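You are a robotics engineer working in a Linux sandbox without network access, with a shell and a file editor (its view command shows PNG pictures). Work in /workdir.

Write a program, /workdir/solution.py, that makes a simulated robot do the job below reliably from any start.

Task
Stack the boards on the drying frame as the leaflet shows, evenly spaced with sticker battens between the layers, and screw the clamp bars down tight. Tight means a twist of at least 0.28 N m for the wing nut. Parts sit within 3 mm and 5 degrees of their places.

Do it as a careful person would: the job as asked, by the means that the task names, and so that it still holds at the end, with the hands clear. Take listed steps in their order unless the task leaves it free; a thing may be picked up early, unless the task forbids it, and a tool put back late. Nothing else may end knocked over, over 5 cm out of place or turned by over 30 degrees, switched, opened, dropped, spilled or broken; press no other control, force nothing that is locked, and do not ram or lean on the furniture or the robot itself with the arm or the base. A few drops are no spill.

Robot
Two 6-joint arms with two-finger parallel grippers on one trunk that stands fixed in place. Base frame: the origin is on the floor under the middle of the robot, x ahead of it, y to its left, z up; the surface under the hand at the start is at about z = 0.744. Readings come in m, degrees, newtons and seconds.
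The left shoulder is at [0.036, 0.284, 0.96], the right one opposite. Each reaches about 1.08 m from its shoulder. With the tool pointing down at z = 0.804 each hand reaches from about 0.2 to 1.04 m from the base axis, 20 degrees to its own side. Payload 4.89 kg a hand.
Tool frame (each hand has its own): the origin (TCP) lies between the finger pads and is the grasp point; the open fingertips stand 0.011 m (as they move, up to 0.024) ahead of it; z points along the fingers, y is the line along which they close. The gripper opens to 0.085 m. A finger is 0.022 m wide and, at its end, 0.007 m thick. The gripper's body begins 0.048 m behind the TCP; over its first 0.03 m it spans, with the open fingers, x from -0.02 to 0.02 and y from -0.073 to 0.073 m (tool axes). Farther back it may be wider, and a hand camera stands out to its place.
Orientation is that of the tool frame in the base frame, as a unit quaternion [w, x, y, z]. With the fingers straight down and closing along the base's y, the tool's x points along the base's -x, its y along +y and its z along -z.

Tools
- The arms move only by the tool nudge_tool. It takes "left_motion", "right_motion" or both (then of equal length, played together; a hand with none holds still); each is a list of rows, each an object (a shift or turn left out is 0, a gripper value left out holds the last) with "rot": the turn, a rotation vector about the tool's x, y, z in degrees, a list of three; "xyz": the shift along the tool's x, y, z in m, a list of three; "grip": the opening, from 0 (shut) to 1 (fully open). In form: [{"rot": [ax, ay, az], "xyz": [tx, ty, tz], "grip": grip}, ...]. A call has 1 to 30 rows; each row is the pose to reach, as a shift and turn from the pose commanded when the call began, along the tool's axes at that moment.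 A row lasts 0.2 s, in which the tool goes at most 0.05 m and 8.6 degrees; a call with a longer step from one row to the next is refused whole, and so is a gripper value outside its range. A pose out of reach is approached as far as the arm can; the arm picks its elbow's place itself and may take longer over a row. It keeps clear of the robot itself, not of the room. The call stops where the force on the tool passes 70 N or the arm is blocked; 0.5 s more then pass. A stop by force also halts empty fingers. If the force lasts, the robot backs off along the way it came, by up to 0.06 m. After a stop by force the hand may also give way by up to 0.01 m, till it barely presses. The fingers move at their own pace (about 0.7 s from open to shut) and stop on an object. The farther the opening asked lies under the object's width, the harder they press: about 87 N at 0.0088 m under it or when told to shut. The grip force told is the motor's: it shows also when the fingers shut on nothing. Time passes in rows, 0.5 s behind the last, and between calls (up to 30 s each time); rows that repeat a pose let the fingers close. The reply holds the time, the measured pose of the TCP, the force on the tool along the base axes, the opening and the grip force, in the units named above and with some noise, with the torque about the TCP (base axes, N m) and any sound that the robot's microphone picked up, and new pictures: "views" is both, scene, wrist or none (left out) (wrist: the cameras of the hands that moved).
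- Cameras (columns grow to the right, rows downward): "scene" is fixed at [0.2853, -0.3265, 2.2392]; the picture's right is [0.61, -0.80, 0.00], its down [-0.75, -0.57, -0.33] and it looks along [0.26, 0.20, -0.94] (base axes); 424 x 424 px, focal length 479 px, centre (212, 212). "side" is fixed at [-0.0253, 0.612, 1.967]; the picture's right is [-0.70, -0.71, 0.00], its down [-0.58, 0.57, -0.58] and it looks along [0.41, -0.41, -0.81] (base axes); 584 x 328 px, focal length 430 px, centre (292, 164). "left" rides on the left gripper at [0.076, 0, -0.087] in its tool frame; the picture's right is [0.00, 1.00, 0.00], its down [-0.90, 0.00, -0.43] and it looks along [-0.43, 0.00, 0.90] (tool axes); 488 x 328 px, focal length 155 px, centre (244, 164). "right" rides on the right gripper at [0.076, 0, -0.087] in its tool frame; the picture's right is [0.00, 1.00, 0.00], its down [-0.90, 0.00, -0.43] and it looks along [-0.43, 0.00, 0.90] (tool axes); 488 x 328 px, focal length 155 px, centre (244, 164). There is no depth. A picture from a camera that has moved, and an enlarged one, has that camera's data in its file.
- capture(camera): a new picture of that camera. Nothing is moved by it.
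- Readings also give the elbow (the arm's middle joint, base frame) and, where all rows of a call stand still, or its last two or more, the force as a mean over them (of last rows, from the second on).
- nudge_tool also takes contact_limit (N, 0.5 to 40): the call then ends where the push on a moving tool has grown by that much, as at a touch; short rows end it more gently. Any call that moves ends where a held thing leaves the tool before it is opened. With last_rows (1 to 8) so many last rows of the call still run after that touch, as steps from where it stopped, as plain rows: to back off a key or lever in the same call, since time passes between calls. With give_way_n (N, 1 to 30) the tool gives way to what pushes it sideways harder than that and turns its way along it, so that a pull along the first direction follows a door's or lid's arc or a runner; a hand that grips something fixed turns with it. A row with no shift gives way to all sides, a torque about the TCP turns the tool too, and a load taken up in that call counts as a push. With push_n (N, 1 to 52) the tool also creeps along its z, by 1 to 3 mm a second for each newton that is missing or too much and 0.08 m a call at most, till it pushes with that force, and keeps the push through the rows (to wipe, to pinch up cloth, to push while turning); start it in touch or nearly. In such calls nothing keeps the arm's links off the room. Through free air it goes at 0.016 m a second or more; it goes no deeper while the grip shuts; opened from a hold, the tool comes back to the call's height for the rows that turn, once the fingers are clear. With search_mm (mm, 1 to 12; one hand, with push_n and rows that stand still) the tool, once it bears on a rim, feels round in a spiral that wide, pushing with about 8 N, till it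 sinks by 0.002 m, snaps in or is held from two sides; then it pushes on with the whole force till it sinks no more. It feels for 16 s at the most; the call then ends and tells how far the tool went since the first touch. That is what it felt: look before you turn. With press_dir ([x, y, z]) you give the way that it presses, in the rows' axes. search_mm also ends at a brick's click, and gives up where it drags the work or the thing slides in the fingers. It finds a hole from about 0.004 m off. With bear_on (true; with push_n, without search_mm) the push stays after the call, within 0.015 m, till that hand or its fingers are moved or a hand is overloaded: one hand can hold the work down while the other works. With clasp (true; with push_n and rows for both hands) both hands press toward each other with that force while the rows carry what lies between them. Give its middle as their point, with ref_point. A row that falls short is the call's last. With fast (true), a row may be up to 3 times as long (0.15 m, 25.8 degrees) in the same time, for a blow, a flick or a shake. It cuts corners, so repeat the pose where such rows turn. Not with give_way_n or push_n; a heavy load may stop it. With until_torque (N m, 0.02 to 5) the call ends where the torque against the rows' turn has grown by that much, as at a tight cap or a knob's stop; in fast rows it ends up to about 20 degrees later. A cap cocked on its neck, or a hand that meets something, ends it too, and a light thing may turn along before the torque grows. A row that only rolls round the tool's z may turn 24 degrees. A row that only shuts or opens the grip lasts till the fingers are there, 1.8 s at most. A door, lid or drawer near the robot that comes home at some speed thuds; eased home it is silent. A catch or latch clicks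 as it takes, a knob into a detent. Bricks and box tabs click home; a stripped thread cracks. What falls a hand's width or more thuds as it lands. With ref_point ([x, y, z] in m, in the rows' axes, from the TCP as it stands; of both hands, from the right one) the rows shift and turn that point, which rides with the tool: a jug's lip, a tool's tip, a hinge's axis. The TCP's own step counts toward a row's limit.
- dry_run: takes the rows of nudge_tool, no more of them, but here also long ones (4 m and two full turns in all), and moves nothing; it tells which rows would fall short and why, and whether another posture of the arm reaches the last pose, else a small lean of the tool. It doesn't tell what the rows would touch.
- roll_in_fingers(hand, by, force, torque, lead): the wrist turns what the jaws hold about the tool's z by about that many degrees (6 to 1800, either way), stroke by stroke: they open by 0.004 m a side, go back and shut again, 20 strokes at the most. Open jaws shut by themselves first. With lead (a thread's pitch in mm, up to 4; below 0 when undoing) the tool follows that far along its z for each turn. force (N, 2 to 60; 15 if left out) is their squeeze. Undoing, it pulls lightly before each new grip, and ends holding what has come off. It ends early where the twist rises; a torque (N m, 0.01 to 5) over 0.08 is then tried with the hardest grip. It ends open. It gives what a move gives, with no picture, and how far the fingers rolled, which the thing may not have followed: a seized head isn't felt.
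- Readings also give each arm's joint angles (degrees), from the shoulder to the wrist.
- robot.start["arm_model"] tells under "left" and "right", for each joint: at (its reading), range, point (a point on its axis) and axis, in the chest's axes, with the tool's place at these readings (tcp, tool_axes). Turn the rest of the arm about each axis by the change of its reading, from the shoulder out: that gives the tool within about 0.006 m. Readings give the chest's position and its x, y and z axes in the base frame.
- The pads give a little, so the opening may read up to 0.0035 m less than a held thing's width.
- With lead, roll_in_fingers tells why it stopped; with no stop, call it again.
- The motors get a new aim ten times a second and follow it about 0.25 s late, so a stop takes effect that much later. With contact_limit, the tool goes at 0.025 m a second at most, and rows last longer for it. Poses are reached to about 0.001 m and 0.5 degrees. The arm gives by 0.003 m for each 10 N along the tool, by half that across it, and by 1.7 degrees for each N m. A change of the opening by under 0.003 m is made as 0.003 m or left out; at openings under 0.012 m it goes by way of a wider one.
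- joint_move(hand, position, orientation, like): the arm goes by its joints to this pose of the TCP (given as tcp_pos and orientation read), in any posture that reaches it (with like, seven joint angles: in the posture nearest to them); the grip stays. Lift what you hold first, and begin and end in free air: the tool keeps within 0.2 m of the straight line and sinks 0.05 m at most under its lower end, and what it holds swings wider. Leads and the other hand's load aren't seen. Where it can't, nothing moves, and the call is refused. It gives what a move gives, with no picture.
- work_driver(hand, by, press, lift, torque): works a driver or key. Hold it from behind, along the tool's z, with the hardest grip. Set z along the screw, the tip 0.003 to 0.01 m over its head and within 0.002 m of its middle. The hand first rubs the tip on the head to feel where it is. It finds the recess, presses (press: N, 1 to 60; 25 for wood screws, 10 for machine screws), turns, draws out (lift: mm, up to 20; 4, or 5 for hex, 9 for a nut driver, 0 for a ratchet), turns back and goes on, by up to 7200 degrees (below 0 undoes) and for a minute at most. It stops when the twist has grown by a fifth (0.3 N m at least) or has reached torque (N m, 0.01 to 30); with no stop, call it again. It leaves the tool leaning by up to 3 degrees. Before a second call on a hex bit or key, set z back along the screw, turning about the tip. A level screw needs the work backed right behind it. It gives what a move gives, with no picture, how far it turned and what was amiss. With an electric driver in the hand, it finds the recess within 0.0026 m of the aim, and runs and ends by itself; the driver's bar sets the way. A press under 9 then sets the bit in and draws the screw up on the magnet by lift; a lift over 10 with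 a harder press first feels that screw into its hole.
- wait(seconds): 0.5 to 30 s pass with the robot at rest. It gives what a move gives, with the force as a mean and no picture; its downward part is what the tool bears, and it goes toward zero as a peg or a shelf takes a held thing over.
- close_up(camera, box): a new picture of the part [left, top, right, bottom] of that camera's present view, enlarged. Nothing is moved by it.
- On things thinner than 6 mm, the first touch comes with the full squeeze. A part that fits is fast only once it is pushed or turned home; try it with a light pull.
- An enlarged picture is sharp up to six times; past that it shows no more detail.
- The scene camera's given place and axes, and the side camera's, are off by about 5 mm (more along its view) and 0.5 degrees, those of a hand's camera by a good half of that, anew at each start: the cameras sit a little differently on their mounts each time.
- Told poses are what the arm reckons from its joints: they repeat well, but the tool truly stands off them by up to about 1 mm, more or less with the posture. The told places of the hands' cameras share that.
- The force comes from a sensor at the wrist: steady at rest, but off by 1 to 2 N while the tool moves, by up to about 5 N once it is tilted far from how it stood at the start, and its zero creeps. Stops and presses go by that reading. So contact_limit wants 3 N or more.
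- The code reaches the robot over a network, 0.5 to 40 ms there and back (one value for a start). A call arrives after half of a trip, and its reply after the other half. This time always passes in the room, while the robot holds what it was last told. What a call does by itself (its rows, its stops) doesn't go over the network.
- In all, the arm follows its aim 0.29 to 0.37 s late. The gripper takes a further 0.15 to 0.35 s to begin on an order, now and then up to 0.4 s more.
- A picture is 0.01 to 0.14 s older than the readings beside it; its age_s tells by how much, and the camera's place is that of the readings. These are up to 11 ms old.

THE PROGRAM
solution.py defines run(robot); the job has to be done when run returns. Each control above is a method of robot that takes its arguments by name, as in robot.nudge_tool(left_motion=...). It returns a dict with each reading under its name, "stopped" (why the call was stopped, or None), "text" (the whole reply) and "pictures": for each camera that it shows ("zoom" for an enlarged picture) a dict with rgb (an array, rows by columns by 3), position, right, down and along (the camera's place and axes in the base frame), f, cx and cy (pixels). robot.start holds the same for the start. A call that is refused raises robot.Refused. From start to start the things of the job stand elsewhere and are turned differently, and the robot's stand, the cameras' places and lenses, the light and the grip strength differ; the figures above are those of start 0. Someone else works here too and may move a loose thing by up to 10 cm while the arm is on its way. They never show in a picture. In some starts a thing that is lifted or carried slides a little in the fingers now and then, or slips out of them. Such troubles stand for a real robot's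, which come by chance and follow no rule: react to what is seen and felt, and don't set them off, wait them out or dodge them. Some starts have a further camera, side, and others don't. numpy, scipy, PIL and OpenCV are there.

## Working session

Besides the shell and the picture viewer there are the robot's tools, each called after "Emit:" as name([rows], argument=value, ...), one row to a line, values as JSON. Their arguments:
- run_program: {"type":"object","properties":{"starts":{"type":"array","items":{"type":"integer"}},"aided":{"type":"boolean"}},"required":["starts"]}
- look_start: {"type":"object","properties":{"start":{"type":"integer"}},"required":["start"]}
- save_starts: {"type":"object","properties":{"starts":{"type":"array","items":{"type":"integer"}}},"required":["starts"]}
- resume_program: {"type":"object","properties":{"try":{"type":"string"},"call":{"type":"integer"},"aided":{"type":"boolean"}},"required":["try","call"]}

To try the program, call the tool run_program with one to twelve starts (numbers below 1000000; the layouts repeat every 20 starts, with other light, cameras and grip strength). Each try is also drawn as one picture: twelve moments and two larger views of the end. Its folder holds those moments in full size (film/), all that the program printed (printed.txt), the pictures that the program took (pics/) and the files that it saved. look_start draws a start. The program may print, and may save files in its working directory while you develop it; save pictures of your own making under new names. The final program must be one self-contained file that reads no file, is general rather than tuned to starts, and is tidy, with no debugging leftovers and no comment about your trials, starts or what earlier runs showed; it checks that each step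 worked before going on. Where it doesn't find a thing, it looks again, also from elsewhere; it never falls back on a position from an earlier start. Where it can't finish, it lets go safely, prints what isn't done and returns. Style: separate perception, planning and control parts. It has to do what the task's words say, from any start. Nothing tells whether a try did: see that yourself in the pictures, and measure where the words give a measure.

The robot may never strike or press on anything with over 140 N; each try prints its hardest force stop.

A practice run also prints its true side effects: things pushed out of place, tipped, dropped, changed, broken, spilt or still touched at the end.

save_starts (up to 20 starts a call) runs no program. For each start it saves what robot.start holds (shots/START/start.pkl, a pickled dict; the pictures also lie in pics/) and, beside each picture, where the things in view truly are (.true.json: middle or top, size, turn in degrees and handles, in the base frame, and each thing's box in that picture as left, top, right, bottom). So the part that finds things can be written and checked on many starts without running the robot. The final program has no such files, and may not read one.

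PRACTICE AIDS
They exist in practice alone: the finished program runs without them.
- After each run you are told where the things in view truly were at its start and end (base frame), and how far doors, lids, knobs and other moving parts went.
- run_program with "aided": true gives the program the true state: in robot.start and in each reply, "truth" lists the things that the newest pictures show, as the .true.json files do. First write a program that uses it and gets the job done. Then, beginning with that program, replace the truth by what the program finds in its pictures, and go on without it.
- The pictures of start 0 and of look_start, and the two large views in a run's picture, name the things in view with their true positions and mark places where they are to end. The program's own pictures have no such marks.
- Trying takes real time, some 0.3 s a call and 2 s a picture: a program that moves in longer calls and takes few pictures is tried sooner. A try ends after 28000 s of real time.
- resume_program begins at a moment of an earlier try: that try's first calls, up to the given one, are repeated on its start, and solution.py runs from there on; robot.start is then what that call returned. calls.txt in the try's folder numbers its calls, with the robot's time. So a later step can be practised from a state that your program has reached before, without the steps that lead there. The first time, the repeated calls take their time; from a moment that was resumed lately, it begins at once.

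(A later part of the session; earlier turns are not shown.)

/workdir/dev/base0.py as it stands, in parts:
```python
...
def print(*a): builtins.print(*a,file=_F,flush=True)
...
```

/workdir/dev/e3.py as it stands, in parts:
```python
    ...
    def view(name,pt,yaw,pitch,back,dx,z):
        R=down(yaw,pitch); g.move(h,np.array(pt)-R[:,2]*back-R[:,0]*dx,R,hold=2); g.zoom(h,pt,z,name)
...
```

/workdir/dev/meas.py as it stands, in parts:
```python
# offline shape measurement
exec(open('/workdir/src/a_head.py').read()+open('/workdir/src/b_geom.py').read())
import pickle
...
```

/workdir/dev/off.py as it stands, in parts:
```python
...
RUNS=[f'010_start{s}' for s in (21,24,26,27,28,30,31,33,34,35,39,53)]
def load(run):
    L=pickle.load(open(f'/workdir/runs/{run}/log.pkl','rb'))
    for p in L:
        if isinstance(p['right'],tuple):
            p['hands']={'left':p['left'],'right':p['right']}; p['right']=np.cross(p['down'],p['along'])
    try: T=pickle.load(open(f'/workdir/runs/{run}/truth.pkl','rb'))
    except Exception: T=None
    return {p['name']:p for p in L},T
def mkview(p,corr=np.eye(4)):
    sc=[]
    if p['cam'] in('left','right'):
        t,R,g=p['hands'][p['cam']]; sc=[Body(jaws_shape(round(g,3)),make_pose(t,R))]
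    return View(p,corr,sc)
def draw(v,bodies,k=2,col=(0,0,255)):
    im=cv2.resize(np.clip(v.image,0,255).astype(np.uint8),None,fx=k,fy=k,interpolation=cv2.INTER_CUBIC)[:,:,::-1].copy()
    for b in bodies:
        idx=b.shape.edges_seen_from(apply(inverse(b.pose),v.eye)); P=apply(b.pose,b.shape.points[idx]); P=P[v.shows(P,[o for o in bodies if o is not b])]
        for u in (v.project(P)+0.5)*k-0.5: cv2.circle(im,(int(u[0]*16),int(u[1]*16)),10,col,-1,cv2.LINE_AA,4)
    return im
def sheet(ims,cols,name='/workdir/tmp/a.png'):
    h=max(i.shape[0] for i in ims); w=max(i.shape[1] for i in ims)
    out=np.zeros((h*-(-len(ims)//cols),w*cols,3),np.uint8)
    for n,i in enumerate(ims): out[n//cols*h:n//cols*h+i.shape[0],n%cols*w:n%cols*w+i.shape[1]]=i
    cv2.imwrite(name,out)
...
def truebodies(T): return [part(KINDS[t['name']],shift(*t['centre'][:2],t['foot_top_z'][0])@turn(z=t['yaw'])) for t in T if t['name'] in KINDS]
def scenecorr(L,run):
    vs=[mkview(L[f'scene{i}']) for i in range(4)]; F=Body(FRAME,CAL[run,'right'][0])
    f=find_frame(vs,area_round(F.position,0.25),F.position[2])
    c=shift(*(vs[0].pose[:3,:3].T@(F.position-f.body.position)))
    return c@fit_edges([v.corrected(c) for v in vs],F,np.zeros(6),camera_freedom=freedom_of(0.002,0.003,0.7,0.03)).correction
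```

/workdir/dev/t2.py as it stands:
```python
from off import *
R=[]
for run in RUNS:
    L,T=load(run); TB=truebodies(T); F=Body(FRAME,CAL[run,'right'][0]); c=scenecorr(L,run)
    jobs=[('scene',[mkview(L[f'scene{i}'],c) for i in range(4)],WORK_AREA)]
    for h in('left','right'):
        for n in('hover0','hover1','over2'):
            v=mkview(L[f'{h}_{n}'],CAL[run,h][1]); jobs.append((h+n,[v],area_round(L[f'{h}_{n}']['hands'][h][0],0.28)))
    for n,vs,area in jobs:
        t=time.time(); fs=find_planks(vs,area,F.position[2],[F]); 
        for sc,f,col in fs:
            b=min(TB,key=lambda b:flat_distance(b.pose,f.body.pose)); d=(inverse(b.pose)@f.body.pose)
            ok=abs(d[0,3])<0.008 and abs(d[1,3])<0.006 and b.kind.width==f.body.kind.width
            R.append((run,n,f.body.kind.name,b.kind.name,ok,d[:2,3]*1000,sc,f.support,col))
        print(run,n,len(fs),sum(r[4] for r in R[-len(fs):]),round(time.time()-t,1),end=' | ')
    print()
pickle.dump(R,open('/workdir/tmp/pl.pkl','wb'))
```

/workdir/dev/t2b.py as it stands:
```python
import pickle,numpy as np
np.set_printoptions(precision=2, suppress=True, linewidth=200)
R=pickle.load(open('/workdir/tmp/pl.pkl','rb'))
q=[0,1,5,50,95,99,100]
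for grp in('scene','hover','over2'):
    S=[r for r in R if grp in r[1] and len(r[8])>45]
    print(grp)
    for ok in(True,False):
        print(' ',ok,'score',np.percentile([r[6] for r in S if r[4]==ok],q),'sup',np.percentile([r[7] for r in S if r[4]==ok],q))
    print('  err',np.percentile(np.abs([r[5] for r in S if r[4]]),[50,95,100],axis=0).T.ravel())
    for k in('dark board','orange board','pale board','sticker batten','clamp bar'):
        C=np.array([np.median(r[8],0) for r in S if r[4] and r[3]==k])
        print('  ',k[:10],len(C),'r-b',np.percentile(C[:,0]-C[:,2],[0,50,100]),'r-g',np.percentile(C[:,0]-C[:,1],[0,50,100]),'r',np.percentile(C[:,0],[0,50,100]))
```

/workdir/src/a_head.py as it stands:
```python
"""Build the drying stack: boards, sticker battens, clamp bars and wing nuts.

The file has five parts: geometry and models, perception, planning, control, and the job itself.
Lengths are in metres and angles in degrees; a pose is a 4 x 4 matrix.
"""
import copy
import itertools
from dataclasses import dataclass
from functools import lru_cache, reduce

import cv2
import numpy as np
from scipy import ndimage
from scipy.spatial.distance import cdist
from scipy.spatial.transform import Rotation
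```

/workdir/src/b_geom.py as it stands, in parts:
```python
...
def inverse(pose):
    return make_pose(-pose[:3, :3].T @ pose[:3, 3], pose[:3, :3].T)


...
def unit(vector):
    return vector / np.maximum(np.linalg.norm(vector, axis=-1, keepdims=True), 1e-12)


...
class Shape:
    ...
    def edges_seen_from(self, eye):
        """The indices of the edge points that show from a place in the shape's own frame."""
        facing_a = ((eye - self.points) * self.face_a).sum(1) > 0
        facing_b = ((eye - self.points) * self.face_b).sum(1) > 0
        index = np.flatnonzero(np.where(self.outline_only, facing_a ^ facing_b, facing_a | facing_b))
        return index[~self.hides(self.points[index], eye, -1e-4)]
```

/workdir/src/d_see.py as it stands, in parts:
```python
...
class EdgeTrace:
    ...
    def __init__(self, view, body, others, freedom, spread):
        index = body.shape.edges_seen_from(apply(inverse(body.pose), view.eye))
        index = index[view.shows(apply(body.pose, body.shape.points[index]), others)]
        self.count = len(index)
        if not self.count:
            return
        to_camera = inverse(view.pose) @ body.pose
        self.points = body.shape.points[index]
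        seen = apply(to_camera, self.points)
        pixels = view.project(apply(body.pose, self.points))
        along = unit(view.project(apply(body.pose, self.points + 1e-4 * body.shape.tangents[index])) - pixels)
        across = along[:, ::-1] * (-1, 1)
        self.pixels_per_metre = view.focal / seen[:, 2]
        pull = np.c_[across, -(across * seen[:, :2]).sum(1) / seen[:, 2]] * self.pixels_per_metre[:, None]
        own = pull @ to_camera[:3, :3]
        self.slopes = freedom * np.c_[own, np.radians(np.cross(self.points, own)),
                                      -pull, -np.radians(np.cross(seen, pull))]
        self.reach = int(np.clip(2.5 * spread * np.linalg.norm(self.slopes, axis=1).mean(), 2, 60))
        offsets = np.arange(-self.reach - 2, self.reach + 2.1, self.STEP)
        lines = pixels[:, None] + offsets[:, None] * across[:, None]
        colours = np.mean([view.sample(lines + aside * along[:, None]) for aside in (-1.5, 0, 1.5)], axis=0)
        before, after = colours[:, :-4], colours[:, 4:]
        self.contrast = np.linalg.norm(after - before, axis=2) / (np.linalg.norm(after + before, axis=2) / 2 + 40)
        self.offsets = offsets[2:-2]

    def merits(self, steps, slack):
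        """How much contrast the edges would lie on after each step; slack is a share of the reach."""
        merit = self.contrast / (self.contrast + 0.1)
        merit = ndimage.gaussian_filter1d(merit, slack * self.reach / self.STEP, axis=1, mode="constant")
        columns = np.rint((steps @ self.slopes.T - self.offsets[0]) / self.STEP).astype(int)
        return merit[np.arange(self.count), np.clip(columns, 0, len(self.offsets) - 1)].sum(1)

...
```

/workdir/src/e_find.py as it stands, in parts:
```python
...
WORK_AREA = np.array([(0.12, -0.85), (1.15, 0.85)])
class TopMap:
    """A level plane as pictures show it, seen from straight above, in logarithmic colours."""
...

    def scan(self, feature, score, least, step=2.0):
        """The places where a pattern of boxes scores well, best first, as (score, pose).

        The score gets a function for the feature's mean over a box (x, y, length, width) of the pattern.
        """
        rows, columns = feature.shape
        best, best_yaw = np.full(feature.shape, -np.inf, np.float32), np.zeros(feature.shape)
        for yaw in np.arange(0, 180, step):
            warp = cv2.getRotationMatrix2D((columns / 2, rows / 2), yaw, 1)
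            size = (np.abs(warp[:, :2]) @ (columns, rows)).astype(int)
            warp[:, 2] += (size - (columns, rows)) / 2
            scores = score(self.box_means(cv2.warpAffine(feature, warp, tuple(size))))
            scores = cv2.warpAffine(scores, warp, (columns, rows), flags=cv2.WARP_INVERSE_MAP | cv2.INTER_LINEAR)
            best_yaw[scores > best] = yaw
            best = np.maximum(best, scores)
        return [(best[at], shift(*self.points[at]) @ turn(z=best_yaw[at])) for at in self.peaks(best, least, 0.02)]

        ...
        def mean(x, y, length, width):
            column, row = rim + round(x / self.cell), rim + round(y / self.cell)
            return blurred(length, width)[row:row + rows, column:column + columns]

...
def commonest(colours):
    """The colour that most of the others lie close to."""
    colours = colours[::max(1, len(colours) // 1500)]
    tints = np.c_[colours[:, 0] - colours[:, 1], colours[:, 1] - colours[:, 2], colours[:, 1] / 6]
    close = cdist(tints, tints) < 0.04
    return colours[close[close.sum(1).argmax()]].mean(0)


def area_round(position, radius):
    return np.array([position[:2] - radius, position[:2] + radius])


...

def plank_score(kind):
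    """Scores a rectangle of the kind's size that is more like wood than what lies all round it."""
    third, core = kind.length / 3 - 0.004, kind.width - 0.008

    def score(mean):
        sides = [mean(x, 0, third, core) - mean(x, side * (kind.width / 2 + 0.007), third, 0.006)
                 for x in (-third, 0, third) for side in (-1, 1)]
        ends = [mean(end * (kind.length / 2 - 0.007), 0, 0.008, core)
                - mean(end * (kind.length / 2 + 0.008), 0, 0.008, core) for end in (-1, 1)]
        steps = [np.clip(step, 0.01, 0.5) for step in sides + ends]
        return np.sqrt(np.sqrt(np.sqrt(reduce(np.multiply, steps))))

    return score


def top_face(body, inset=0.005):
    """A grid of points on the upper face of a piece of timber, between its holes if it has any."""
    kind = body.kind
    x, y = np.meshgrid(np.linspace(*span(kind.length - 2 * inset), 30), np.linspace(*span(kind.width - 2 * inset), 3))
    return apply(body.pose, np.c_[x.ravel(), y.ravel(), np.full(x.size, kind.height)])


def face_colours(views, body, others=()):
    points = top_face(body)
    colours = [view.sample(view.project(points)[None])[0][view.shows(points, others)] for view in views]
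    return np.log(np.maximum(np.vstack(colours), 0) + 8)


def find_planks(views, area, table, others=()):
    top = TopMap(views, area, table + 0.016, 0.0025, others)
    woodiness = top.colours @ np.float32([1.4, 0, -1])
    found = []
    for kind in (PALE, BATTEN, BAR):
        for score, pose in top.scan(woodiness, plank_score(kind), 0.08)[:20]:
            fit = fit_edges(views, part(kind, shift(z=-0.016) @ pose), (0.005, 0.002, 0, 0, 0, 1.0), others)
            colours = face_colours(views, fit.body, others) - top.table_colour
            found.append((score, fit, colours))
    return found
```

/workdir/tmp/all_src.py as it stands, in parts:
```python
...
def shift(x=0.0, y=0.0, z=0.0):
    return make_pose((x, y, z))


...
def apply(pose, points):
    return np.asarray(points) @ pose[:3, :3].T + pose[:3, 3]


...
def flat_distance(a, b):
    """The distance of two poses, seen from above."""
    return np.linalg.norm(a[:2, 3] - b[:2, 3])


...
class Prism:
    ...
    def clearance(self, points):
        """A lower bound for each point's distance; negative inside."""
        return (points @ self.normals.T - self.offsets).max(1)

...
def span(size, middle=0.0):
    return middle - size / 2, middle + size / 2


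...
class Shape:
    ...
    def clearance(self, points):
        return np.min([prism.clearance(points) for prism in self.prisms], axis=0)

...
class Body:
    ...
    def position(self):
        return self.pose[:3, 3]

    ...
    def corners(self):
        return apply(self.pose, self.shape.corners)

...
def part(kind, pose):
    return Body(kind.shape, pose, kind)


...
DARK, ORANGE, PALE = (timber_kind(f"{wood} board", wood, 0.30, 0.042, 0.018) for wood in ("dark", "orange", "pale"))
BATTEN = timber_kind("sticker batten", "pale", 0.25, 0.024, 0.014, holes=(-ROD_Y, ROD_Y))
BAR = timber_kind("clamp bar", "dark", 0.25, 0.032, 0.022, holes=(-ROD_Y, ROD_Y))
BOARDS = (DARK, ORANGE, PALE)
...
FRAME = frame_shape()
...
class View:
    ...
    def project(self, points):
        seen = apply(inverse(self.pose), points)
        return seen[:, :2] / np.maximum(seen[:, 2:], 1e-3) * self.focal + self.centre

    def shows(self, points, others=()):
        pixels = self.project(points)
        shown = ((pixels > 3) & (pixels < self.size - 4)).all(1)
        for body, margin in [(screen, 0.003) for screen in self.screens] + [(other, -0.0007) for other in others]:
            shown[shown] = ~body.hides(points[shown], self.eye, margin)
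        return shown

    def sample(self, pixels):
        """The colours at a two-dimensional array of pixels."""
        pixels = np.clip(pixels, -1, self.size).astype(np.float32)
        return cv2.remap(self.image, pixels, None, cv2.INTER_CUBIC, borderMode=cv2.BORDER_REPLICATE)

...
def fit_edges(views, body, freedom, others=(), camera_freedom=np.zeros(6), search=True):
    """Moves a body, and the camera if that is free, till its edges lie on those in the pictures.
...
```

```bash
cd /workdir && python3 - <<'E'
s=open('/workdir/src/e_find.py').read()
a=s.index("def plank_score")
s=s[:a]+'''def plank_score(kind):
    """Scores a rectangle of the kind's size that is more like wood than what lies all round it."""
    third, core = kind.length / 3 - 0.004, kind.width - 0.008

    def score(mean):
        sides = [mean(x, 0, third, core) - mean(x, side * (kind.width / 2 + 0.007), third, 0.006)
                 for x in (-third, 0, third) for side in (-1, 1)]
        ends = [mean(end * (kind.length / 2 - 0.007), 0, 0.008, core)
                - mean(end * (kind.length / 2 + 0.008), 0, 0.008, core) for end in (-1, 1)]
        product = reduce(np.multiply, [np.maximum(step, 0.02) for step in sides + ends])
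        return np.sqrt(np.sqrt(np.sqrt(product)))

    return score


def face_grid(body, grown, height, rows):
    """Points in rows along a piece of timber, whose outline is grown or shrunk first."""
    x, y = np.meshgrid(np.linspace(*span(body.kind.length + 2 * grown), 30),
                       np.linspace(*span(body.kind.width + 2 * grown), rows))
    return apply(body.pose, np.c_[x.ravel(), y.ravel(), np.full(x.size, height)])


def top_face(body):
    return face_grid(body, -0.005, body.kind.height, 3)


def share_shown(views, body, others=()):
    points = face_grid(body, 0.004, body.kind.height, 2)
    return np.any([view.shows(points, others) for view in views], axis=0).mean()


def colours_at(views, points, others=()):
    colours = [view.sample(view.project(points)[None])[0][view.shows(points, others)] for view in views]
    return np.log(np.maximum(np.vstack(colours), 0) + 8)


def overlap(a, b):
    """Whether two parts claim the same room."""
    return (b.clearance(face_grid(a, -0.004, a.kind.height / 2, 3)) < 0).mean() > 0.1


def find_planks(views, area, table, others=()):
    top = TopMap(views, area, table + 0.017, 0.0025, others)
    woodiness = top.colours @ np.float32([1.4, 0, -1])
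    candidates = []
    for kind in (PALE, BATTEN, BAR):
        for score, pose in top.scan(woodiness, plank_score(kind), 0.12)[:25]:
            guess = part(kind, shift(z=-0.017) @ pose)
            if share_shown(views, guess, others) > 0.5:
                fit = fit_edges(views, guess, (0.005, 0.002, 0, 0, 0, 1.0), others)
                candidates.append((score, fit))
    found = []
    for score, fit in sorted(candidates, key=lambda c: -np.sqrt(c[0]) * c[1].support):
        if not any(overlap(fit.body, other[1].body) for other in found):
            colours = colours_at(views, top_face(fit.body), others)
            ring = colours_at(views, np.vstack([face_grid(fit.body, g, 0, 2) for g in (0.008,0.014,0.02)]), others+[fit.body])
            found.append((score, fit, colours - top.table_colour, colours - (commonest(ring) if len(ring) else 0), share_shown(views, fit.body, others), colours))
    return found
'''
open('/workdir/src/e_find.py','w').write(s)
s=open('/workdir/dev/t2.py').read()
s=s.replace("for sc,f,col in fs:","for sc,f,col,col2,sh,raw in fs:").replace("f.support,col))","f.support,col,col2,sh,raw))")
s=s.replace("""        print(run,n,len(fs),sum(r[4] for r in R[-len(fs):]),round(time.time()-t,1),end=' | ')
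    print()""","""        for b in TB:
            if share_shown(vs,b,[F])>0.95 and (b.corners[:,:2]>area[0]+.015).all() and (b.corners[:,:2]<area[1]-.015).all() and not any(flat_distance(b.pose,f[1].body.pose)<0.008 and f[1].body.kind.width==b.kind.width for f in fs): print('miss',run,n,b.kind.name,b.position)""")
open('/workdir/dev/t2.py','w').write(s)
s=open('/workdir/dev/t2b.py').read()
s=s.replace("len(r[8])>45","r[10]>0.95").replace("""        C=np.array([np.median(r[8],0) for r in S if r[4] and r[3]==k])
        print""","""      for j in(8,9):
        C=np.array([np.median(r[j],0) for r in S if r[4] and r[3]==k])
        print""")
s+='''
def unif(c):
    d=c-np.median(c,0); return np.mean((np.abs(d[:,0]-d[:,2])<0.15)&(np.abs(d[:,0])<0.2))
print('unif true',np.percentile([unif(r[8]) for r in R if r[4] and r[10]>0.95],q))
for r in R:
    if r[10]>0.95 and (not r[4] and r[7]>0.5 or r[4] and r[7]<0.62): print(*r[:6],round(r[6],2),round(r[7],2),round(unif(r[8]),2),np.median(r[9],0))
'''
open('/workdir/dev/t2b.py','w').write(s)
E
cd dev && python3 t2.py && python3 t2b.py
```

```text
miss 010_start21 scene dark board [0.247 0.472 0.741]
miss 010_start21 scene sticker batten [ 0.585 -0.181  0.741]
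miss 010_start21 righthover0 sticker batten [ 0.643 -0.174  0.741]
miss 010_start21 rightover2 sticker batten [ 0.585 -0.181  0.741]
miss 010_start21 rightover2 sticker batten [ 0.643 -0.174  0.741]
miss 010_start26 scene sticker batten [ 0.574 -0.396  0.748]
miss 010_start27 lefthover1 dark board [0.771 0.271 0.731]
miss 010_start28 scene dark board [ 0.244 -0.346  0.73 ]
miss 010_start30 scene sticker batten [ 0.533 -0.241  0.737]
miss 010_start30 rightover2 sticker batten [ 0.632 -0.287  0.737]
miss 010_start31 righthover1 sticker batten [ 0.562 -0.332  0.738]
miss 010_start31 rightover2 sticker batten [ 0.617 -0.34   0.738]
miss 010_start34 scene sticker batten [ 0.516 -0.326  0.746]
miss 010_start39 scene sticker batten [ 0.673 -0.339  0.736]
miss 010_start39 rightover2 sticker batten [ 0.594 -0.312  0.736]
miss 010_start39 rightover2 sticker batten [ 0.633 -0.328  0.736]
miss 010_start39 rightover2 sticker batten [ 0.673 -0.339  0.736]
scene
  True score [0.22 0.24 0.26 0.38 0.67 0.82 0.92] sup [0.6  0.61 0.66 0.89 0.99 1.   1.  ]
  False score [0.12 0.12 0.13 0.17 0.38 0.41 0.42] sup [0.19 0.23 0.33 0.54 0.75 0.84 0.85]
  err [0.59 2.18 4.54 0.95 2.92 3.44]
   dark board 34 r-b [0.25 0.34 0.57] r-g [0.19 0.23 0.31] r [-0.25 -0.1   0.01]
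   dark board 34 r-b [0.2  0.3  0.51] r-g [0.15 0.21 0.29] r [-0.01  0.16  0.54]
   orange boa 36 r-b [0.34 0.44 0.68] r-g [0.13 0.21 0.25] r [0.24 0.4  0.52]
   orange boa 36 r-b [0.28 0.4  0.63] r-g [0.08 0.18 0.23] r [0.35 0.62 1.3 ]
   pale board 36 r-b [0.04 0.11 0.23] r-g [-0.05  0.01  0.04] r [0.24 0.42 0.51]
   pale board 36 r-b [-0.03  0.06  0.18] r-g [-0.09 -0.02  0.02] r [0.46 0.72 1.02]
   sticker ba 43 r-b [0.05 0.1  0.19] r-g [-0.09  0.01  0.04] r [0.14 0.41 0.63]
   sticker ba 43 r-b [-0.03  0.06  0.14] r-g [-0.11 -0.01  0.03] r [0.44 0.74 1.31]
   clamp bar 24 r-b [0.29 0.34 0.45] r-g [0.15 0.25 0.28] r [-0.38 -0.05  0.06]
   clamp bar 24 r-b [0.19 0.33 0.43] r-g [0.1  0.23 0.26] r [-0.31  0.14  0.72]
hover
  True score [0.23 0.23 0.26 0.39 0.68 0.8  0.9 ] sup [0.48 0.62 0.67 0.89 1.   1.   1.  ]
  False score [0.29 0.29 0.29 0.3  0.38 0.4  0.4 ] sup [0.56 0.57 0.58 0.73 0.83 0.85 0.85]
  err [0.42 1.48 3.8  0.43 1.3  1.78]
   dark board 21 r-b [0.13 0.36 0.6 ] r-g [0.11 0.25 0.33] r [-0.21 -0.04  0.04]
   dark board 21 r-b [0.21 0.32 0.53] r-g [0.17 0.21 0.29] r [-0.01  0.18  0.49]
   orange boa 29 r-b [0.3  0.49 0.69] r-g [0.11 0.21 0.3 ] r [0.3  0.48 0.62]
   orange boa 29 r-b [0.13 0.38 0.65] r-g [-0.02  0.19  0.24] r [0.   0.67 1.08]
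   pale board 33 r-b [-0.13  0.14  0.24] r-g [-0.11  0.02  0.06] r [0.28 0.48 0.61]
   pale board 33 r-b [-0.33  0.08  0.18] r-g [-0.15 -0.01  0.03] r [0.02 0.68 0.84]
   sticker ba 74 r-b [-0.02  0.1   0.18] r-g [-0.1   0.01  0.04] r [0.16 0.49 0.76]
   sticker ba 74 r-b [-0.03  0.07  0.15] r-g [-0.11 -0.01  0.03] r [0.4  0.7  1.23]
   clamp bar 38 r-b [0.26 0.33 0.46] r-g [0.16 0.24 0.29] r [-0.37  0.    0.17]
   clamp bar 38 r-b [0.22 0.32 0.42] r-g [0.12 0.23 0.27] r [-0.29  0.15  0.63]
over2
  True score [0.18 0.21 0.25 0.37 0.69 0.82 0.9 ] sup [0.6  0.62 0.7  0.92 1.   1.   1.  ]
  False score [0.13 0.14 0.19 0.29 0.46 0.49 0.5 ] sup [0.54 0.54 0.54 0.62 0.81 0.84 0.84]
  err [0.56 1.52 2.15 0.53 1.51 2.13]
   dark board 27 r-b [0.23 0.33 0.53] r-g [0.18 0.22 0.3 ] r [-0.23 -0.08  0.03]
   dark board 27 r-b [0.22 0.31 0.52] r-g [0.16 0.2  0.29] r [-0.02  0.16  0.55]
   orange boa 29 r-b [0.31 0.42 0.68] r-g [0.12 0.2  0.25] r [0.27 0.42 0.54]
   orange boa 29 r-b [0.27 0.4  0.65] r-g [0.09 0.18 0.23] r [0.01 0.64 1.38]
   pale board 34 r-b [0.05 0.1  0.2 ] r-g [-0.05  0.01  0.04] r [0.26 0.44 0.57]
   pale board 34 r-b [-0.03  0.06  0.16] r-g [-0.1  -0.01  0.03] r [0.4  0.7  0.99]
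   sticker ba 41 r-b [-0.05  0.1   0.16] r-g [-0.1   0.01  0.03] r [0.15 0.45 0.63]
   sticker ba 41 r-b [-0.07  0.06  0.14] r-g [-0.11 -0.01  0.03] r [0.41 0.7  1.  ]
   clamp bar 21 r-b [0.27 0.32 0.41] r-g [0.15 0.23 0.27] r [-0.39 -0.01  0.11]
   clamp bar 21 r-b [0.19 0.29 0.38] r-g [0.11 0.22 0.24] r [-0.31  0.14  0.58]
unif true [0.73 0.96 0.98 1.   1.   1.   1.  ]
010_start21 scene clamp bar sticker batten False [-3.27 -4.95] 0.4 0.7 0.64 [0.59 0.62 0.47]
010_start21 righthover0 clamp bar sticker batten False [ 1.63 -2.45] 0.4 0.64 0.62 [0.59 0.61 0.44]
010_start21 rightover2 clamp bar sticker batten False [1.15 0.94] 0.38 0.62 0.64 [0.6  0.63 0.47]
010_start21 rightover2 clamp bar sticker batten False [-1.16 -0.94] 0.41 0.56 0.67 [0.55 0.58 0.42]
010_start21 rightover2 pale board dark board False [-138.34  -49.18] 0.13 0.58 0.83 [0.52 0.53 0.71]
010_start24 lefthover1 pale board dark board False [24.7   0.56] 0.3 0.78 0.9 [ 0.09 -0.07 -0.29]
010_start26 scene clamp bar sticker batten False [-3.87  1.04] 0.36 0.69 0.64 [0.95 0.95 0.95]
010_start26 scene sticker batten clamp bar False [423.    91.75] 0.25 0.57 0.92 [ 0.11  0.08 -0.14]
010_start26 scene pale board dark board False [180.02  97.01] 0.2 0.63 0.97 [ 0.24  0.01 -0.28]
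010_start26 scene pale board dark board False [ 14.46 -98.99] 0.19 0.61 0.73 [ 0.41  0.17 -0.12]
010_start27 scene sticker batten sticker batten True [-0.46  0.24] 0.4 0.6 0.98 [0.87 0.87 0.84]
010_start27 scene sticker batten sticker batten False [399.01 -29.25] 0.13 0.5 1.0 [ 0.05  0.01 -0.12]
010_start27 lefthover1 pale board dark board False [29.98  0.29] 0.3 0.79 0.9 [0.23 0.02 0.01]
010_start28 scene pale board pale board True [ 3.53 -2.46] 0.39 0.61 0.99 [0.62 0.64 0.51]
010_start28 scene clamp bar dark board False [-58.64 -68.24] 0.28 0.7 0.84 [ 0.42  0.22 -0.07]
010_start28 scene sticker batten dark board False [  77.93 -125.91] 0.16 0.63 0.82 [0.59 0.38 0.08]
010_start28 scene clamp bar dark board False [-24.93  -7.44] 0.18 0.55 0.77 [ 0.26  0.03 -0.11]
010_start30 scene clamp bar sticker batten False [-1.45  0.68] 0.26 0.68 0.64 [0.4  0.41 0.3 ]
010_start30 rightover2 clamp bar sticker batten False [-2.22 -0.17] 0.25 0.84 0.64 [0.52 0.56 0.44]
010_start31 scene clamp bar dark board False [  88.49 -181.84] 0.17 0.54 0.8 [ 0.38  0.18 -0.14]
010_start31 scene pale board dark board False [-148.88 -137.84] 0.17 0.54 0.98 [0.05 0.04 0.05]
010_start31 righthover1 clamp bar sticker batten False [-2.54 -1.39] 0.3 0.67 0.62 [0.5  0.59 0.41]
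010_start31 rightover2 clamp bar sticker batten False [-0.84 -0.9 ] 0.29 0.73 0.64 [0.56 0.66 0.48]
010_start33 lefthover0 pale board orange board False [-21.82  -1.09] 0.33 0.85 0.93 [0.48 0.29 0.1 ]
010_start33 leftover2 pale board orange board False [ -0.22 -15.06] 0.5 0.54 0.62 [0.41 0.22 0.04]
010_start33 righthover0 sticker batten sticker batten True [-0.64 -0.64] 0.45 0.48 0.98 [0.88 0.86 0.77]
010_start34 scene clamp bar sticker batten False [-1.58 -0.32] 0.29 0.8 0.64 [0.54 0.54 0.47]
010_start34 scene sticker batten dark board False [ 162.58 -202.88] 0.13 0.54 0.69 [0.73 0.62 0.48]
010_start35 leftover2 pale board pale board True [-0.81  1.39] 0.32 0.6 1.0 [0.65 0.66 0.62]
010_start35 rightover2 sticker batten sticker batten True [-0.73  1.66] 0.32 0.62 0.98 [0.69 0.69 0.66]
010_start39 scene sticker batten sticker batten True [3.16 2.17] 0.45 0.61 0.95 [1.31 1.33 1.3 ]
010_start39 scene clamp bar sticker batten False [1.06 7.19] 0.42 0.58 0.58 [-0.02 -0.04 -0.05]
010_start39 scene pale board orange board False [ 189.41 -155.44] 0.14 0.85 0.77 [0.08 0.05 0.05]
010_start39 leftover2 sticker batten orange board False [ 32.59 -30.17] 0.27 0.54 0.32 [-0.85 -1.01 -1.07]
010_start39 righthover0 sticker batten sticker batten True [0.53 0.62] 0.43 0.58 0.98 [1.23 1.27 1.22]
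010_start39 righthover1 sticker batten sticker batten True [1.77 0.3 ] 0.44 0.62 0.98 [1.23 1.27 1.22]
010_start39 rightover2 clamp bar sticker batten False [ 0.97 -1.21] 0.27 0.77 0.64 [0.55 0.57 0.53]
010_start39 rightover2 clamp bar sticker batten False [-1.43 -2.93] 0.29 0.72 0.64 [0.68 0.71 0.68]
010_start39 rightover2 clamp bar sticker batten False [1.11 3.17] 0.29 0.63 0.64 [ 0.    0.   -0.01]
010_start39 rightover2 sticker batten sticker batten True [ 0.91 -0.55] 0.18 0.61 0.98 [0.55 0.57 0.62]
010_start53 scene pale board dark board False [ -58.93 -154.7 ] 0.16 0.55 0.78 [0.03 0.07 0.11]
010_start53 scene clamp bar clamp bar False [420.27  53.01] 0.17 0.52 0.98 [ 0.15  0.12 -0.  ]
010_start53 leftover2 sticker batten orange board False [-26.19  -8.88] 0.35 0.59 1.0 [0.43 0.24 0.01]
010_start53 righthover1 sticker batten sticker batten False [-36.82  -0.25] 0.29 0.56 0.86 [0.52 0.52 0.45]
```

```bash
cd /workdir && python3 - <<'E'
s=open('/workdir/src/b_geom.py').read()
s=s.replace('''        facing_a = ((eye - self.points) * self.face_a).sum(1) > 0
        facing_b = ((eye - self.points) * self.face_b).sum(1) > 0
        index = np.flatnonzero(np.where(self.outline_only, facing_a ^ facing_b, facing_a | facing_b))
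''','''        rays = unit(eye - self.points)
        facing_a, facing_b = (rays * self.face_a).sum(1), (rays * self.face_b).sum(1)
        plain = np.maximum(facing_a, facing_b) > 0.3  # the edges of a face that is only grazed run together
        index = np.flatnonzero(np.where(self.outline_only, facing_a * facing_b < 0, plain))
''')
open('/workdir/src/b_geom.py','w').write(s)
s=open('/workdir/src/d_see.py').read()
s=s.replace("2.5 * spread * np.linalg.norm(self.slopes, axis=1).mean()","2.5 * spread * np.percentile(np.linalg.norm(self.slopes, axis=1), 85)")
s=s.replace('''        columns = np.rint((steps''','''        merit[:, [0, -1]] = 0
        columns = np.rint((steps''')
open('/workdir/src/d_see.py','w').write(s)
s=open('/workdir/src/e_find.py').read()
a=s.index("def find_planks")
s=s[:a]+'''def evenness(colours):
    """The share of the colours that are close to their median."""
    off = colours - np.median(colours, axis=0)
    return np.mean((np.abs(off[:, 0] - off[:, 2]) < 0.15) & (np.abs(off[:, 0]) < 0.2))


class Palette:
    """Tells the kinds of timber apart by their size and by their colour beside the table's."""
    TINT = np.array([[1, 1, 1], [0, -1, 0], [-1, 0, 0]])  # red less blue, red less green, red
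    SCATTER = np.array([0.09, 0.04, 0.11])
    WOODS = {"dark": (0.35, 0.24, -0.06), "orange": (0.47, 0.20, 0.43), "pale": (0.11, 0.0, 0.44)}

    def __init__(self):
        self.tints = {kind: np.array(self.WOODS[kind.wood]) for kind in BOARDS + (BATTEN, BAR)}

    def oddness(self, kind, colour):
        return np.linalg.norm((colour @ self.TINT - self.tints[kind]) / self.SCATTER)

    def kind_like(self, kind, colour):
        return min(BOARDS, key=lambda board: self.oddness(board, colour)) if kind in BOARDS else kind

    def learn(self, finds):
        for kind in self.tints:
            colours = [find.colour for find in finds if find.body.kind is kind]
            if len(colours) > 1:
                self.tints[kind] = np.median(colours, axis=0) @ self.TINT


@dataclass
class Find:
    body: Body
    merit: float
    colour: np.ndarray = None


def find_planks(views, area, table, palette, others=()):
    """The pieces of timber that lie on the table, best first."""
    top = TopMap(views, area, table + 0.017, 0.0025, others)
    woodiness = top.colours @ np.float32([1.4, 0, -1])
    finds = []
    for kind in (PALE, BATTEN, BAR):
        for score, pose in top.scan(woodiness, plank_score(kind), 0.14)[:25]:
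            guess = part(kind, shift(z=-0.017) @ pose)
            if share_shown(views, guess, others) > 0.6:
                fit = fit_edges(views, guess, (0.003, 0.0015, 0, 0, 0, 0.8), others)
                colours = colours_at(views, top_face(fit.body), others)
                if evenness(colours) > 0.8:
                    merit = score * np.sqrt(fit.support) * evenness(colours) ** 2
                    finds.append(Find(fit.body, merit, np.median(colours, axis=0)))
    table_colour = top.colour_beside([find.body for find in without_overlaps(finds)])
    for find in finds:
        find.colour = find.colour - table_colour
        find.body = part(palette.kind_like(find.body.kind, find.colour), find.body.pose)
    return without_overlaps([find for find in finds if palette.oddness(find.body.kind, find.colour) < 4.5])


def without_overlaps(finds):
    kept = []
    for find in sorted(finds, key=lambda find: -find.merit):
        if not any(overlap(find.body, other.body) for other in kept):
            kept.append(find)
    return kept
'''
s=s.replace('''    def scan(self,''','''    def colour_beside(self, bodies):
        """The colour of the table near these bodies, clear of their shadows."""
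        points, colours = self.points[self.known][::7], self.colours[self.known][::7]
        gaps = np.min([body.clearance(points) for body in bodies] + [np.ones(len(points))], axis=0)
        beside = (gaps > 0.015) & (gaps < 0.08)
        return self.table_colour + (commonest(colours[beside]) if beside.any() else 0)

    def scan(self,''')
open('/workdir/src/e_find.py','w').write(s)
E
cat > dev/t2.py <<'E'
from off import *
R=[];q=[0,1,5,50,95,99,100]
for run in RUNS:
    L,T=load(run); TB=truebodies(T); F=Body(FRAME,CAL[run,'right'][0]); c=scenecorr(L,run); pal=Palette()
    jobs=[('scene',[mkview(L[f'scene{i}'],c) for i in range(4)],WORK_AREA)]
    for h in('left','right'):
        for n in('hover0','hover1','over2'):
            v=mkview(L[f'{h}_{n}'],CAL[run,h][1]); jobs.append((h+n,[v],area_round(L[f'{h}_{n}']['hands'][h][0],0.28)))
    for n,vs,area in jobs:
        t=time.time(); fs=find_planks(vs,area,F.position[2],pal,[F]); good=[]
        for f in fs:
            b=min(TB,key=lambda b:flat_distance(b.pose,f.body.pose)); d=(inverse(b.pose)@f.body.pose)
            ok=abs(d[0,3])<0.008 and abs(d[1,3])<0.006 and b.kind is f.body.kind; sh=share_shown(vs,f.body,[F])
            r=(run,n,f.body.kind.name,b.kind.name,ok,d[:2,3]*1000,round(f.merit,2),round(pal.oddness(f.body.kind,f.colour),1),round(sh,2),f.body.position)
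            if sh>0.9:
                R.append(r)
                if not ok: print('false',*r)
            if ok: good.append(b)
        if n=='scene': pal.learn([f for k in pal.tints for f in [f for f in fs if f.body.kind is k][:3]])
        for b in TB:
            if share_shown(vs,b,[F])>0.95 and (b.corners[:,:2]>area[0]+.015).all() and (b.corners[:,:2]<area[1]-.015).all() and b not in good: print('miss',run,n,b.kind.name,b.position)
for grp in('scene','hover','over2'):
    S=[r for r in R if grp in r[1] and r[4]]
    print(grp,len(S),'merit',np.percentile([r[6] for r in S],q),'odd',np.percentile([r[7] for r in S],q),'err',np.percentile(np.abs([r[5] for r in S]),[50,95,100],axis=0).T.ravel())
E
cd dev && python3 t2.py
```

```text
miss 010_start21 scene dark board [0.247 0.472 0.741]
false 010_start24 lefthover1 dark board dark board False [24.335  0.557] 0.21 0.6 0.97 [0.525 0.32  0.734]
false 010_start26 scene clamp bar dark board False [  16.921 -103.594] 0.1 4.1 1.0 [0.175 0.262 0.748]
miss 010_start26 scene dark board [ 0.28  -0.435  0.748]
false 010_start26 righthover1 sticker batten pale board False [29.375 11.003] 0.12 0.6 0.93 [ 0.364 -0.438  0.748]
false 010_start27 lefthover1 dark board dark board False [26.648  0.289] 0.22 1.0 1.0 [0.767 0.245 0.731]
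miss 010_start27 lefthover1 dark board [0.771 0.271 0.731]
miss 010_start28 scene dark board [ 0.244 -0.346  0.73 ]
false 010_start33 lefthover0 orange board orange board False [-22.219  -1.092] 0.26 0.4 0.97 [0.825 0.318 0.738]
false 010_start53 scene clamp bar dark board False [ -38.475 -156.819] 0.09 4.2 1.0 [ 0.176 -0.312  0.738]
false 010_start53 righthover1 sticker batten sticker batten False [-37.203  -0.023] 0.17 1.3 0.98 [ 0.637 -0.289  0.738]
scene 177 merit [0.19  0.22  0.24  0.36  0.67  0.819 0.92 ] odd [0.1   0.2   0.4   1.1   2.52  2.868 3.5  ] err [0.557 1.83  2.655 0.844 3.276 3.931]
hover 233 merit [0.2   0.203 0.24  0.35  0.688 0.784 0.81 ] odd [0.    0.1   0.2   0.6   1.24  2.584 3.2  ] err [0.439 1.465 3.829 0.433 1.243 2.012]
over2 161 merit [0.12  0.188 0.22  0.34  0.68  0.788 0.87 ] odd [0.1  0.1  0.1  0.4  1.   2.14 2.4 ] err [0.575 1.467 2.119 0.57  1.515 1.915]
```

```bash
cd /workdir && python3 - <<'E'
s=open('/workdir/src/e_find.py').read()
s=s.replace('''        product = reduce(np.multiply, [np.maximum(step, 0.02) for step in sides + ends])
        return np.sqrt(np.sqrt(np.sqrt(product)))
''','''        sides, ends = (sum(np.log(np.maximum(step, 0.02)) for step in steps) / len(steps) for steps in (sides, ends))
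        return np.exp(0.55 * sides + 0.45 * ends)
''')
open('/workdir/src/e_find.py','w').write(s)
E
sed -i 's/import lru_cache, reduce/import lru_cache/' src/a_head.py
cat > dev/t3.py <<'E'
from off import *
ims=[]
for run in RUNS:
    L,T=load(run); F=Body(FRAME,CAL[run,'right'][0]); c=scenecorr(L,run)
    area=np.array([F.position[:2]+(-0.32,-0.26),F.position[:2]+(0.06,0.26)])
    for vs in([mkview(L[f'scene{i}'],c) for i in range(4)],[mkview(L['left_nuts'],CAL[run,'left'][1])]):
        top=TopMap(vs,area,F.position[2]+0.01,0.0012)
        ims.append(np.clip(np.exp(top.colours)*110,0,255).astype(np.uint8)[:,:,::-1])
sheet(ims,6)
E
cd dev && python3 t3.py; python3 t2.py
```

```text
miss 010_start21 scene dark board [0.247 0.472 0.741]
false 010_start26 scene clamp bar dark board False [  25.594 -101.631] 0.12 3.9 1.0 [0.176 0.253 0.748]
miss 010_start26 scene dark board [ 0.28  -0.435  0.748]
false 010_start26 righthover1 sticker batten pale board False [29.342 11.005] 0.11 0.7 0.93 [ 0.364 -0.438  0.748]
false 010_start27 lefthover1 dark board dark board False [26.648  0.289] 0.21 0.7 1.0 [0.767 0.245 0.731]
miss 010_start27 lefthover1 dark board [0.771 0.271 0.731]
miss 010_start28 scene dark board [ 0.244 -0.346  0.73 ]
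false 010_start28 lefthover1 clamp bar orange board False [23.026 -3.368] 0.36 4.4 0.95 [0.517 0.369 0.73 ]
false 010_start33 scene sticker batten clamp bar False [-62.093 306.422] 0.09 2.6 0.97 [ 1.066 -0.279  0.738]
false 010_start33 righthover1 sticker batten sticker batten False [-31.837   0.65 ] 0.17 0.7 0.98 [ 0.638 -0.294  0.738]
false 010_start39 scene dark board dark board False [  50.299 -180.751] 0.11 4.2 1.0 [ 0.185 -0.258  0.736]
false 010_start39 lefthover1 clamp bar dark board False [23.711  3.509] 0.22 1.0 1.0 [0.863 0.314 0.736]
false 010_start53 righthover1 sticker batten sticker batten False [-37.203  -0.023] 0.17 1.1 0.98 [ 0.637 -0.289  0.738]
scene 177 merit [0.18  0.228 0.24  0.36  0.682 0.837 0.92 ] odd [0.1   0.2   0.4   1.1   2.42  2.892 3.6  ] err [0.551 1.83  2.659 0.844 3.276 3.931]
hover 234 merit [0.16  0.18  0.206 0.34  0.673 0.793 0.82 ] odd [0.1   0.1   0.165 0.6   1.2   2.571 3.2  ] err [0.438 1.464 3.817 0.44  1.243 4.287]
over2 161 merit [0.12  0.186 0.21  0.33  0.68  0.788 0.88 ] odd [0.1  0.1  0.1  0.3  1.   2.14 2.4 ] err [0.57  1.452 2.119 0.558 1.55  1.915]
```

View /workdir/tmp/a.png

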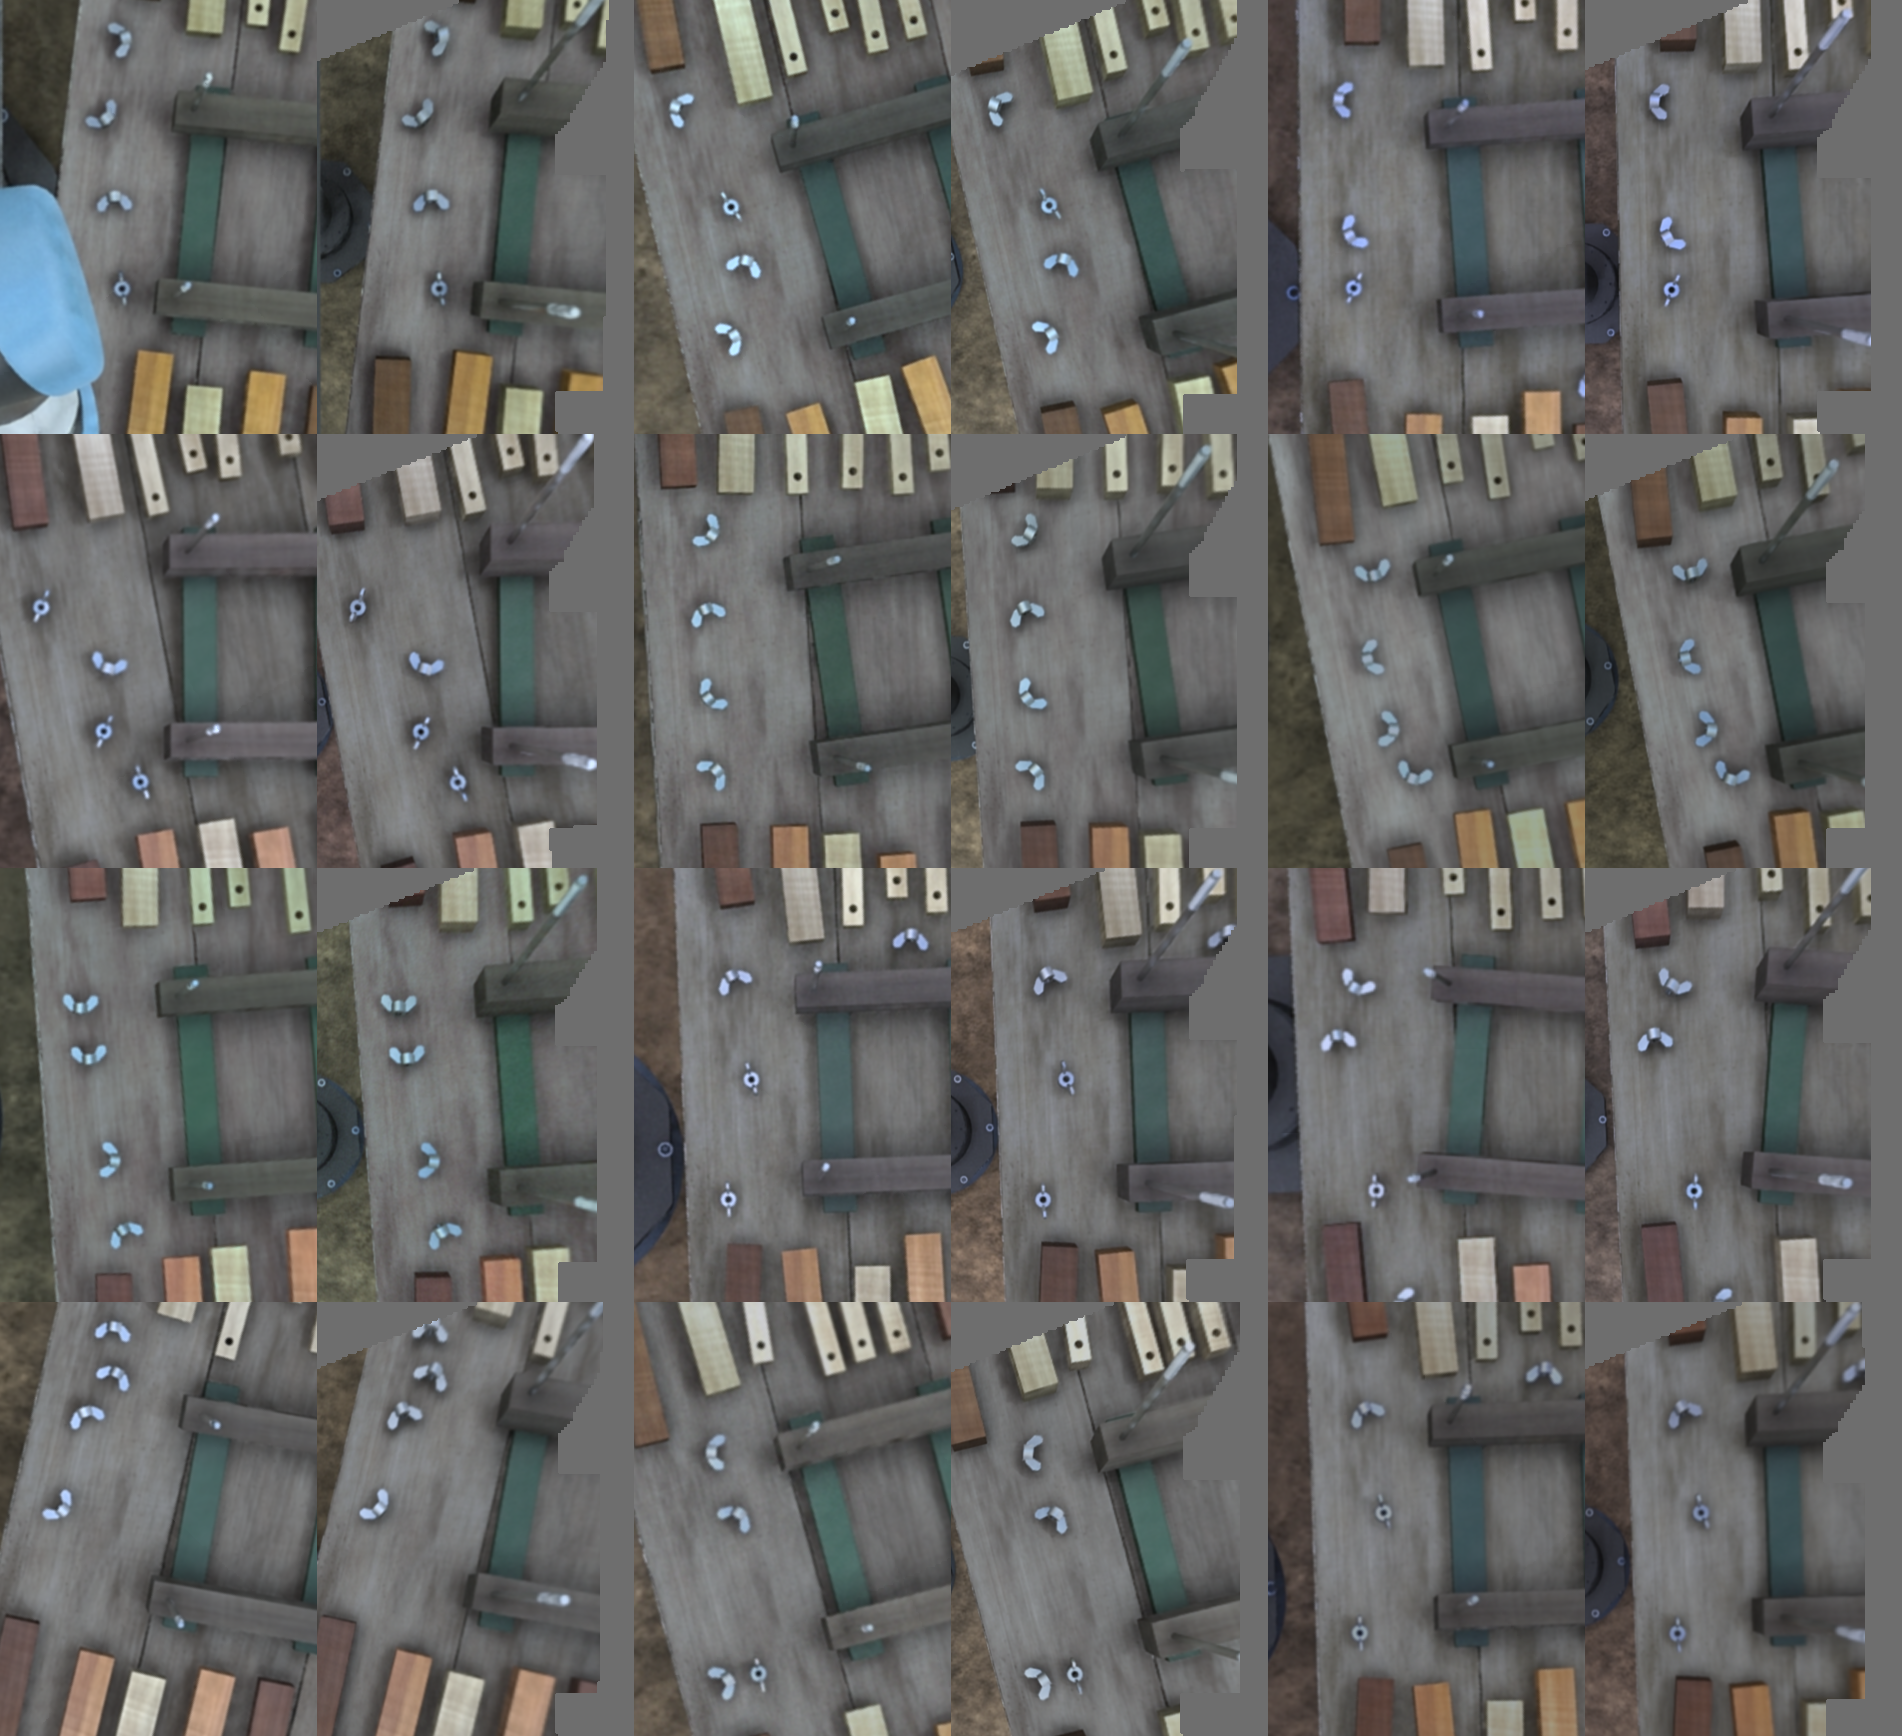

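```bash
cd /workdir/dev && cat > t3.py <<'E'
from off import *
ims=[]
for run,h,n in(('010_start27','left','hover1'),('010_start53','right','hover1')):
    L,T=load(run); F=Body(FRAME,CAL[run,'right'][0])
    v=mkview(L[f'{h}_{n}'],CAL[run,h][1]); area=area_round(L[f'{h}_{n}']['hands'][h][0],0.28)
    fs=find_planks([v],area,F.position[2],Palette(),[F]); ims.append(draw(v,[f.body for f in fs],1.5))
    top=TopMap([v],area,F.position[2]+0.017,0.0025,[F]); ims.append(cv2.resize(np.clip(np.exp(top.colours)*110,0,255).astype(np.uint8)[:,:,::-1],None,fx=2,fy=2))
sheet(ims,2)
E
python3 t3.py
```

```text
(no output)
```

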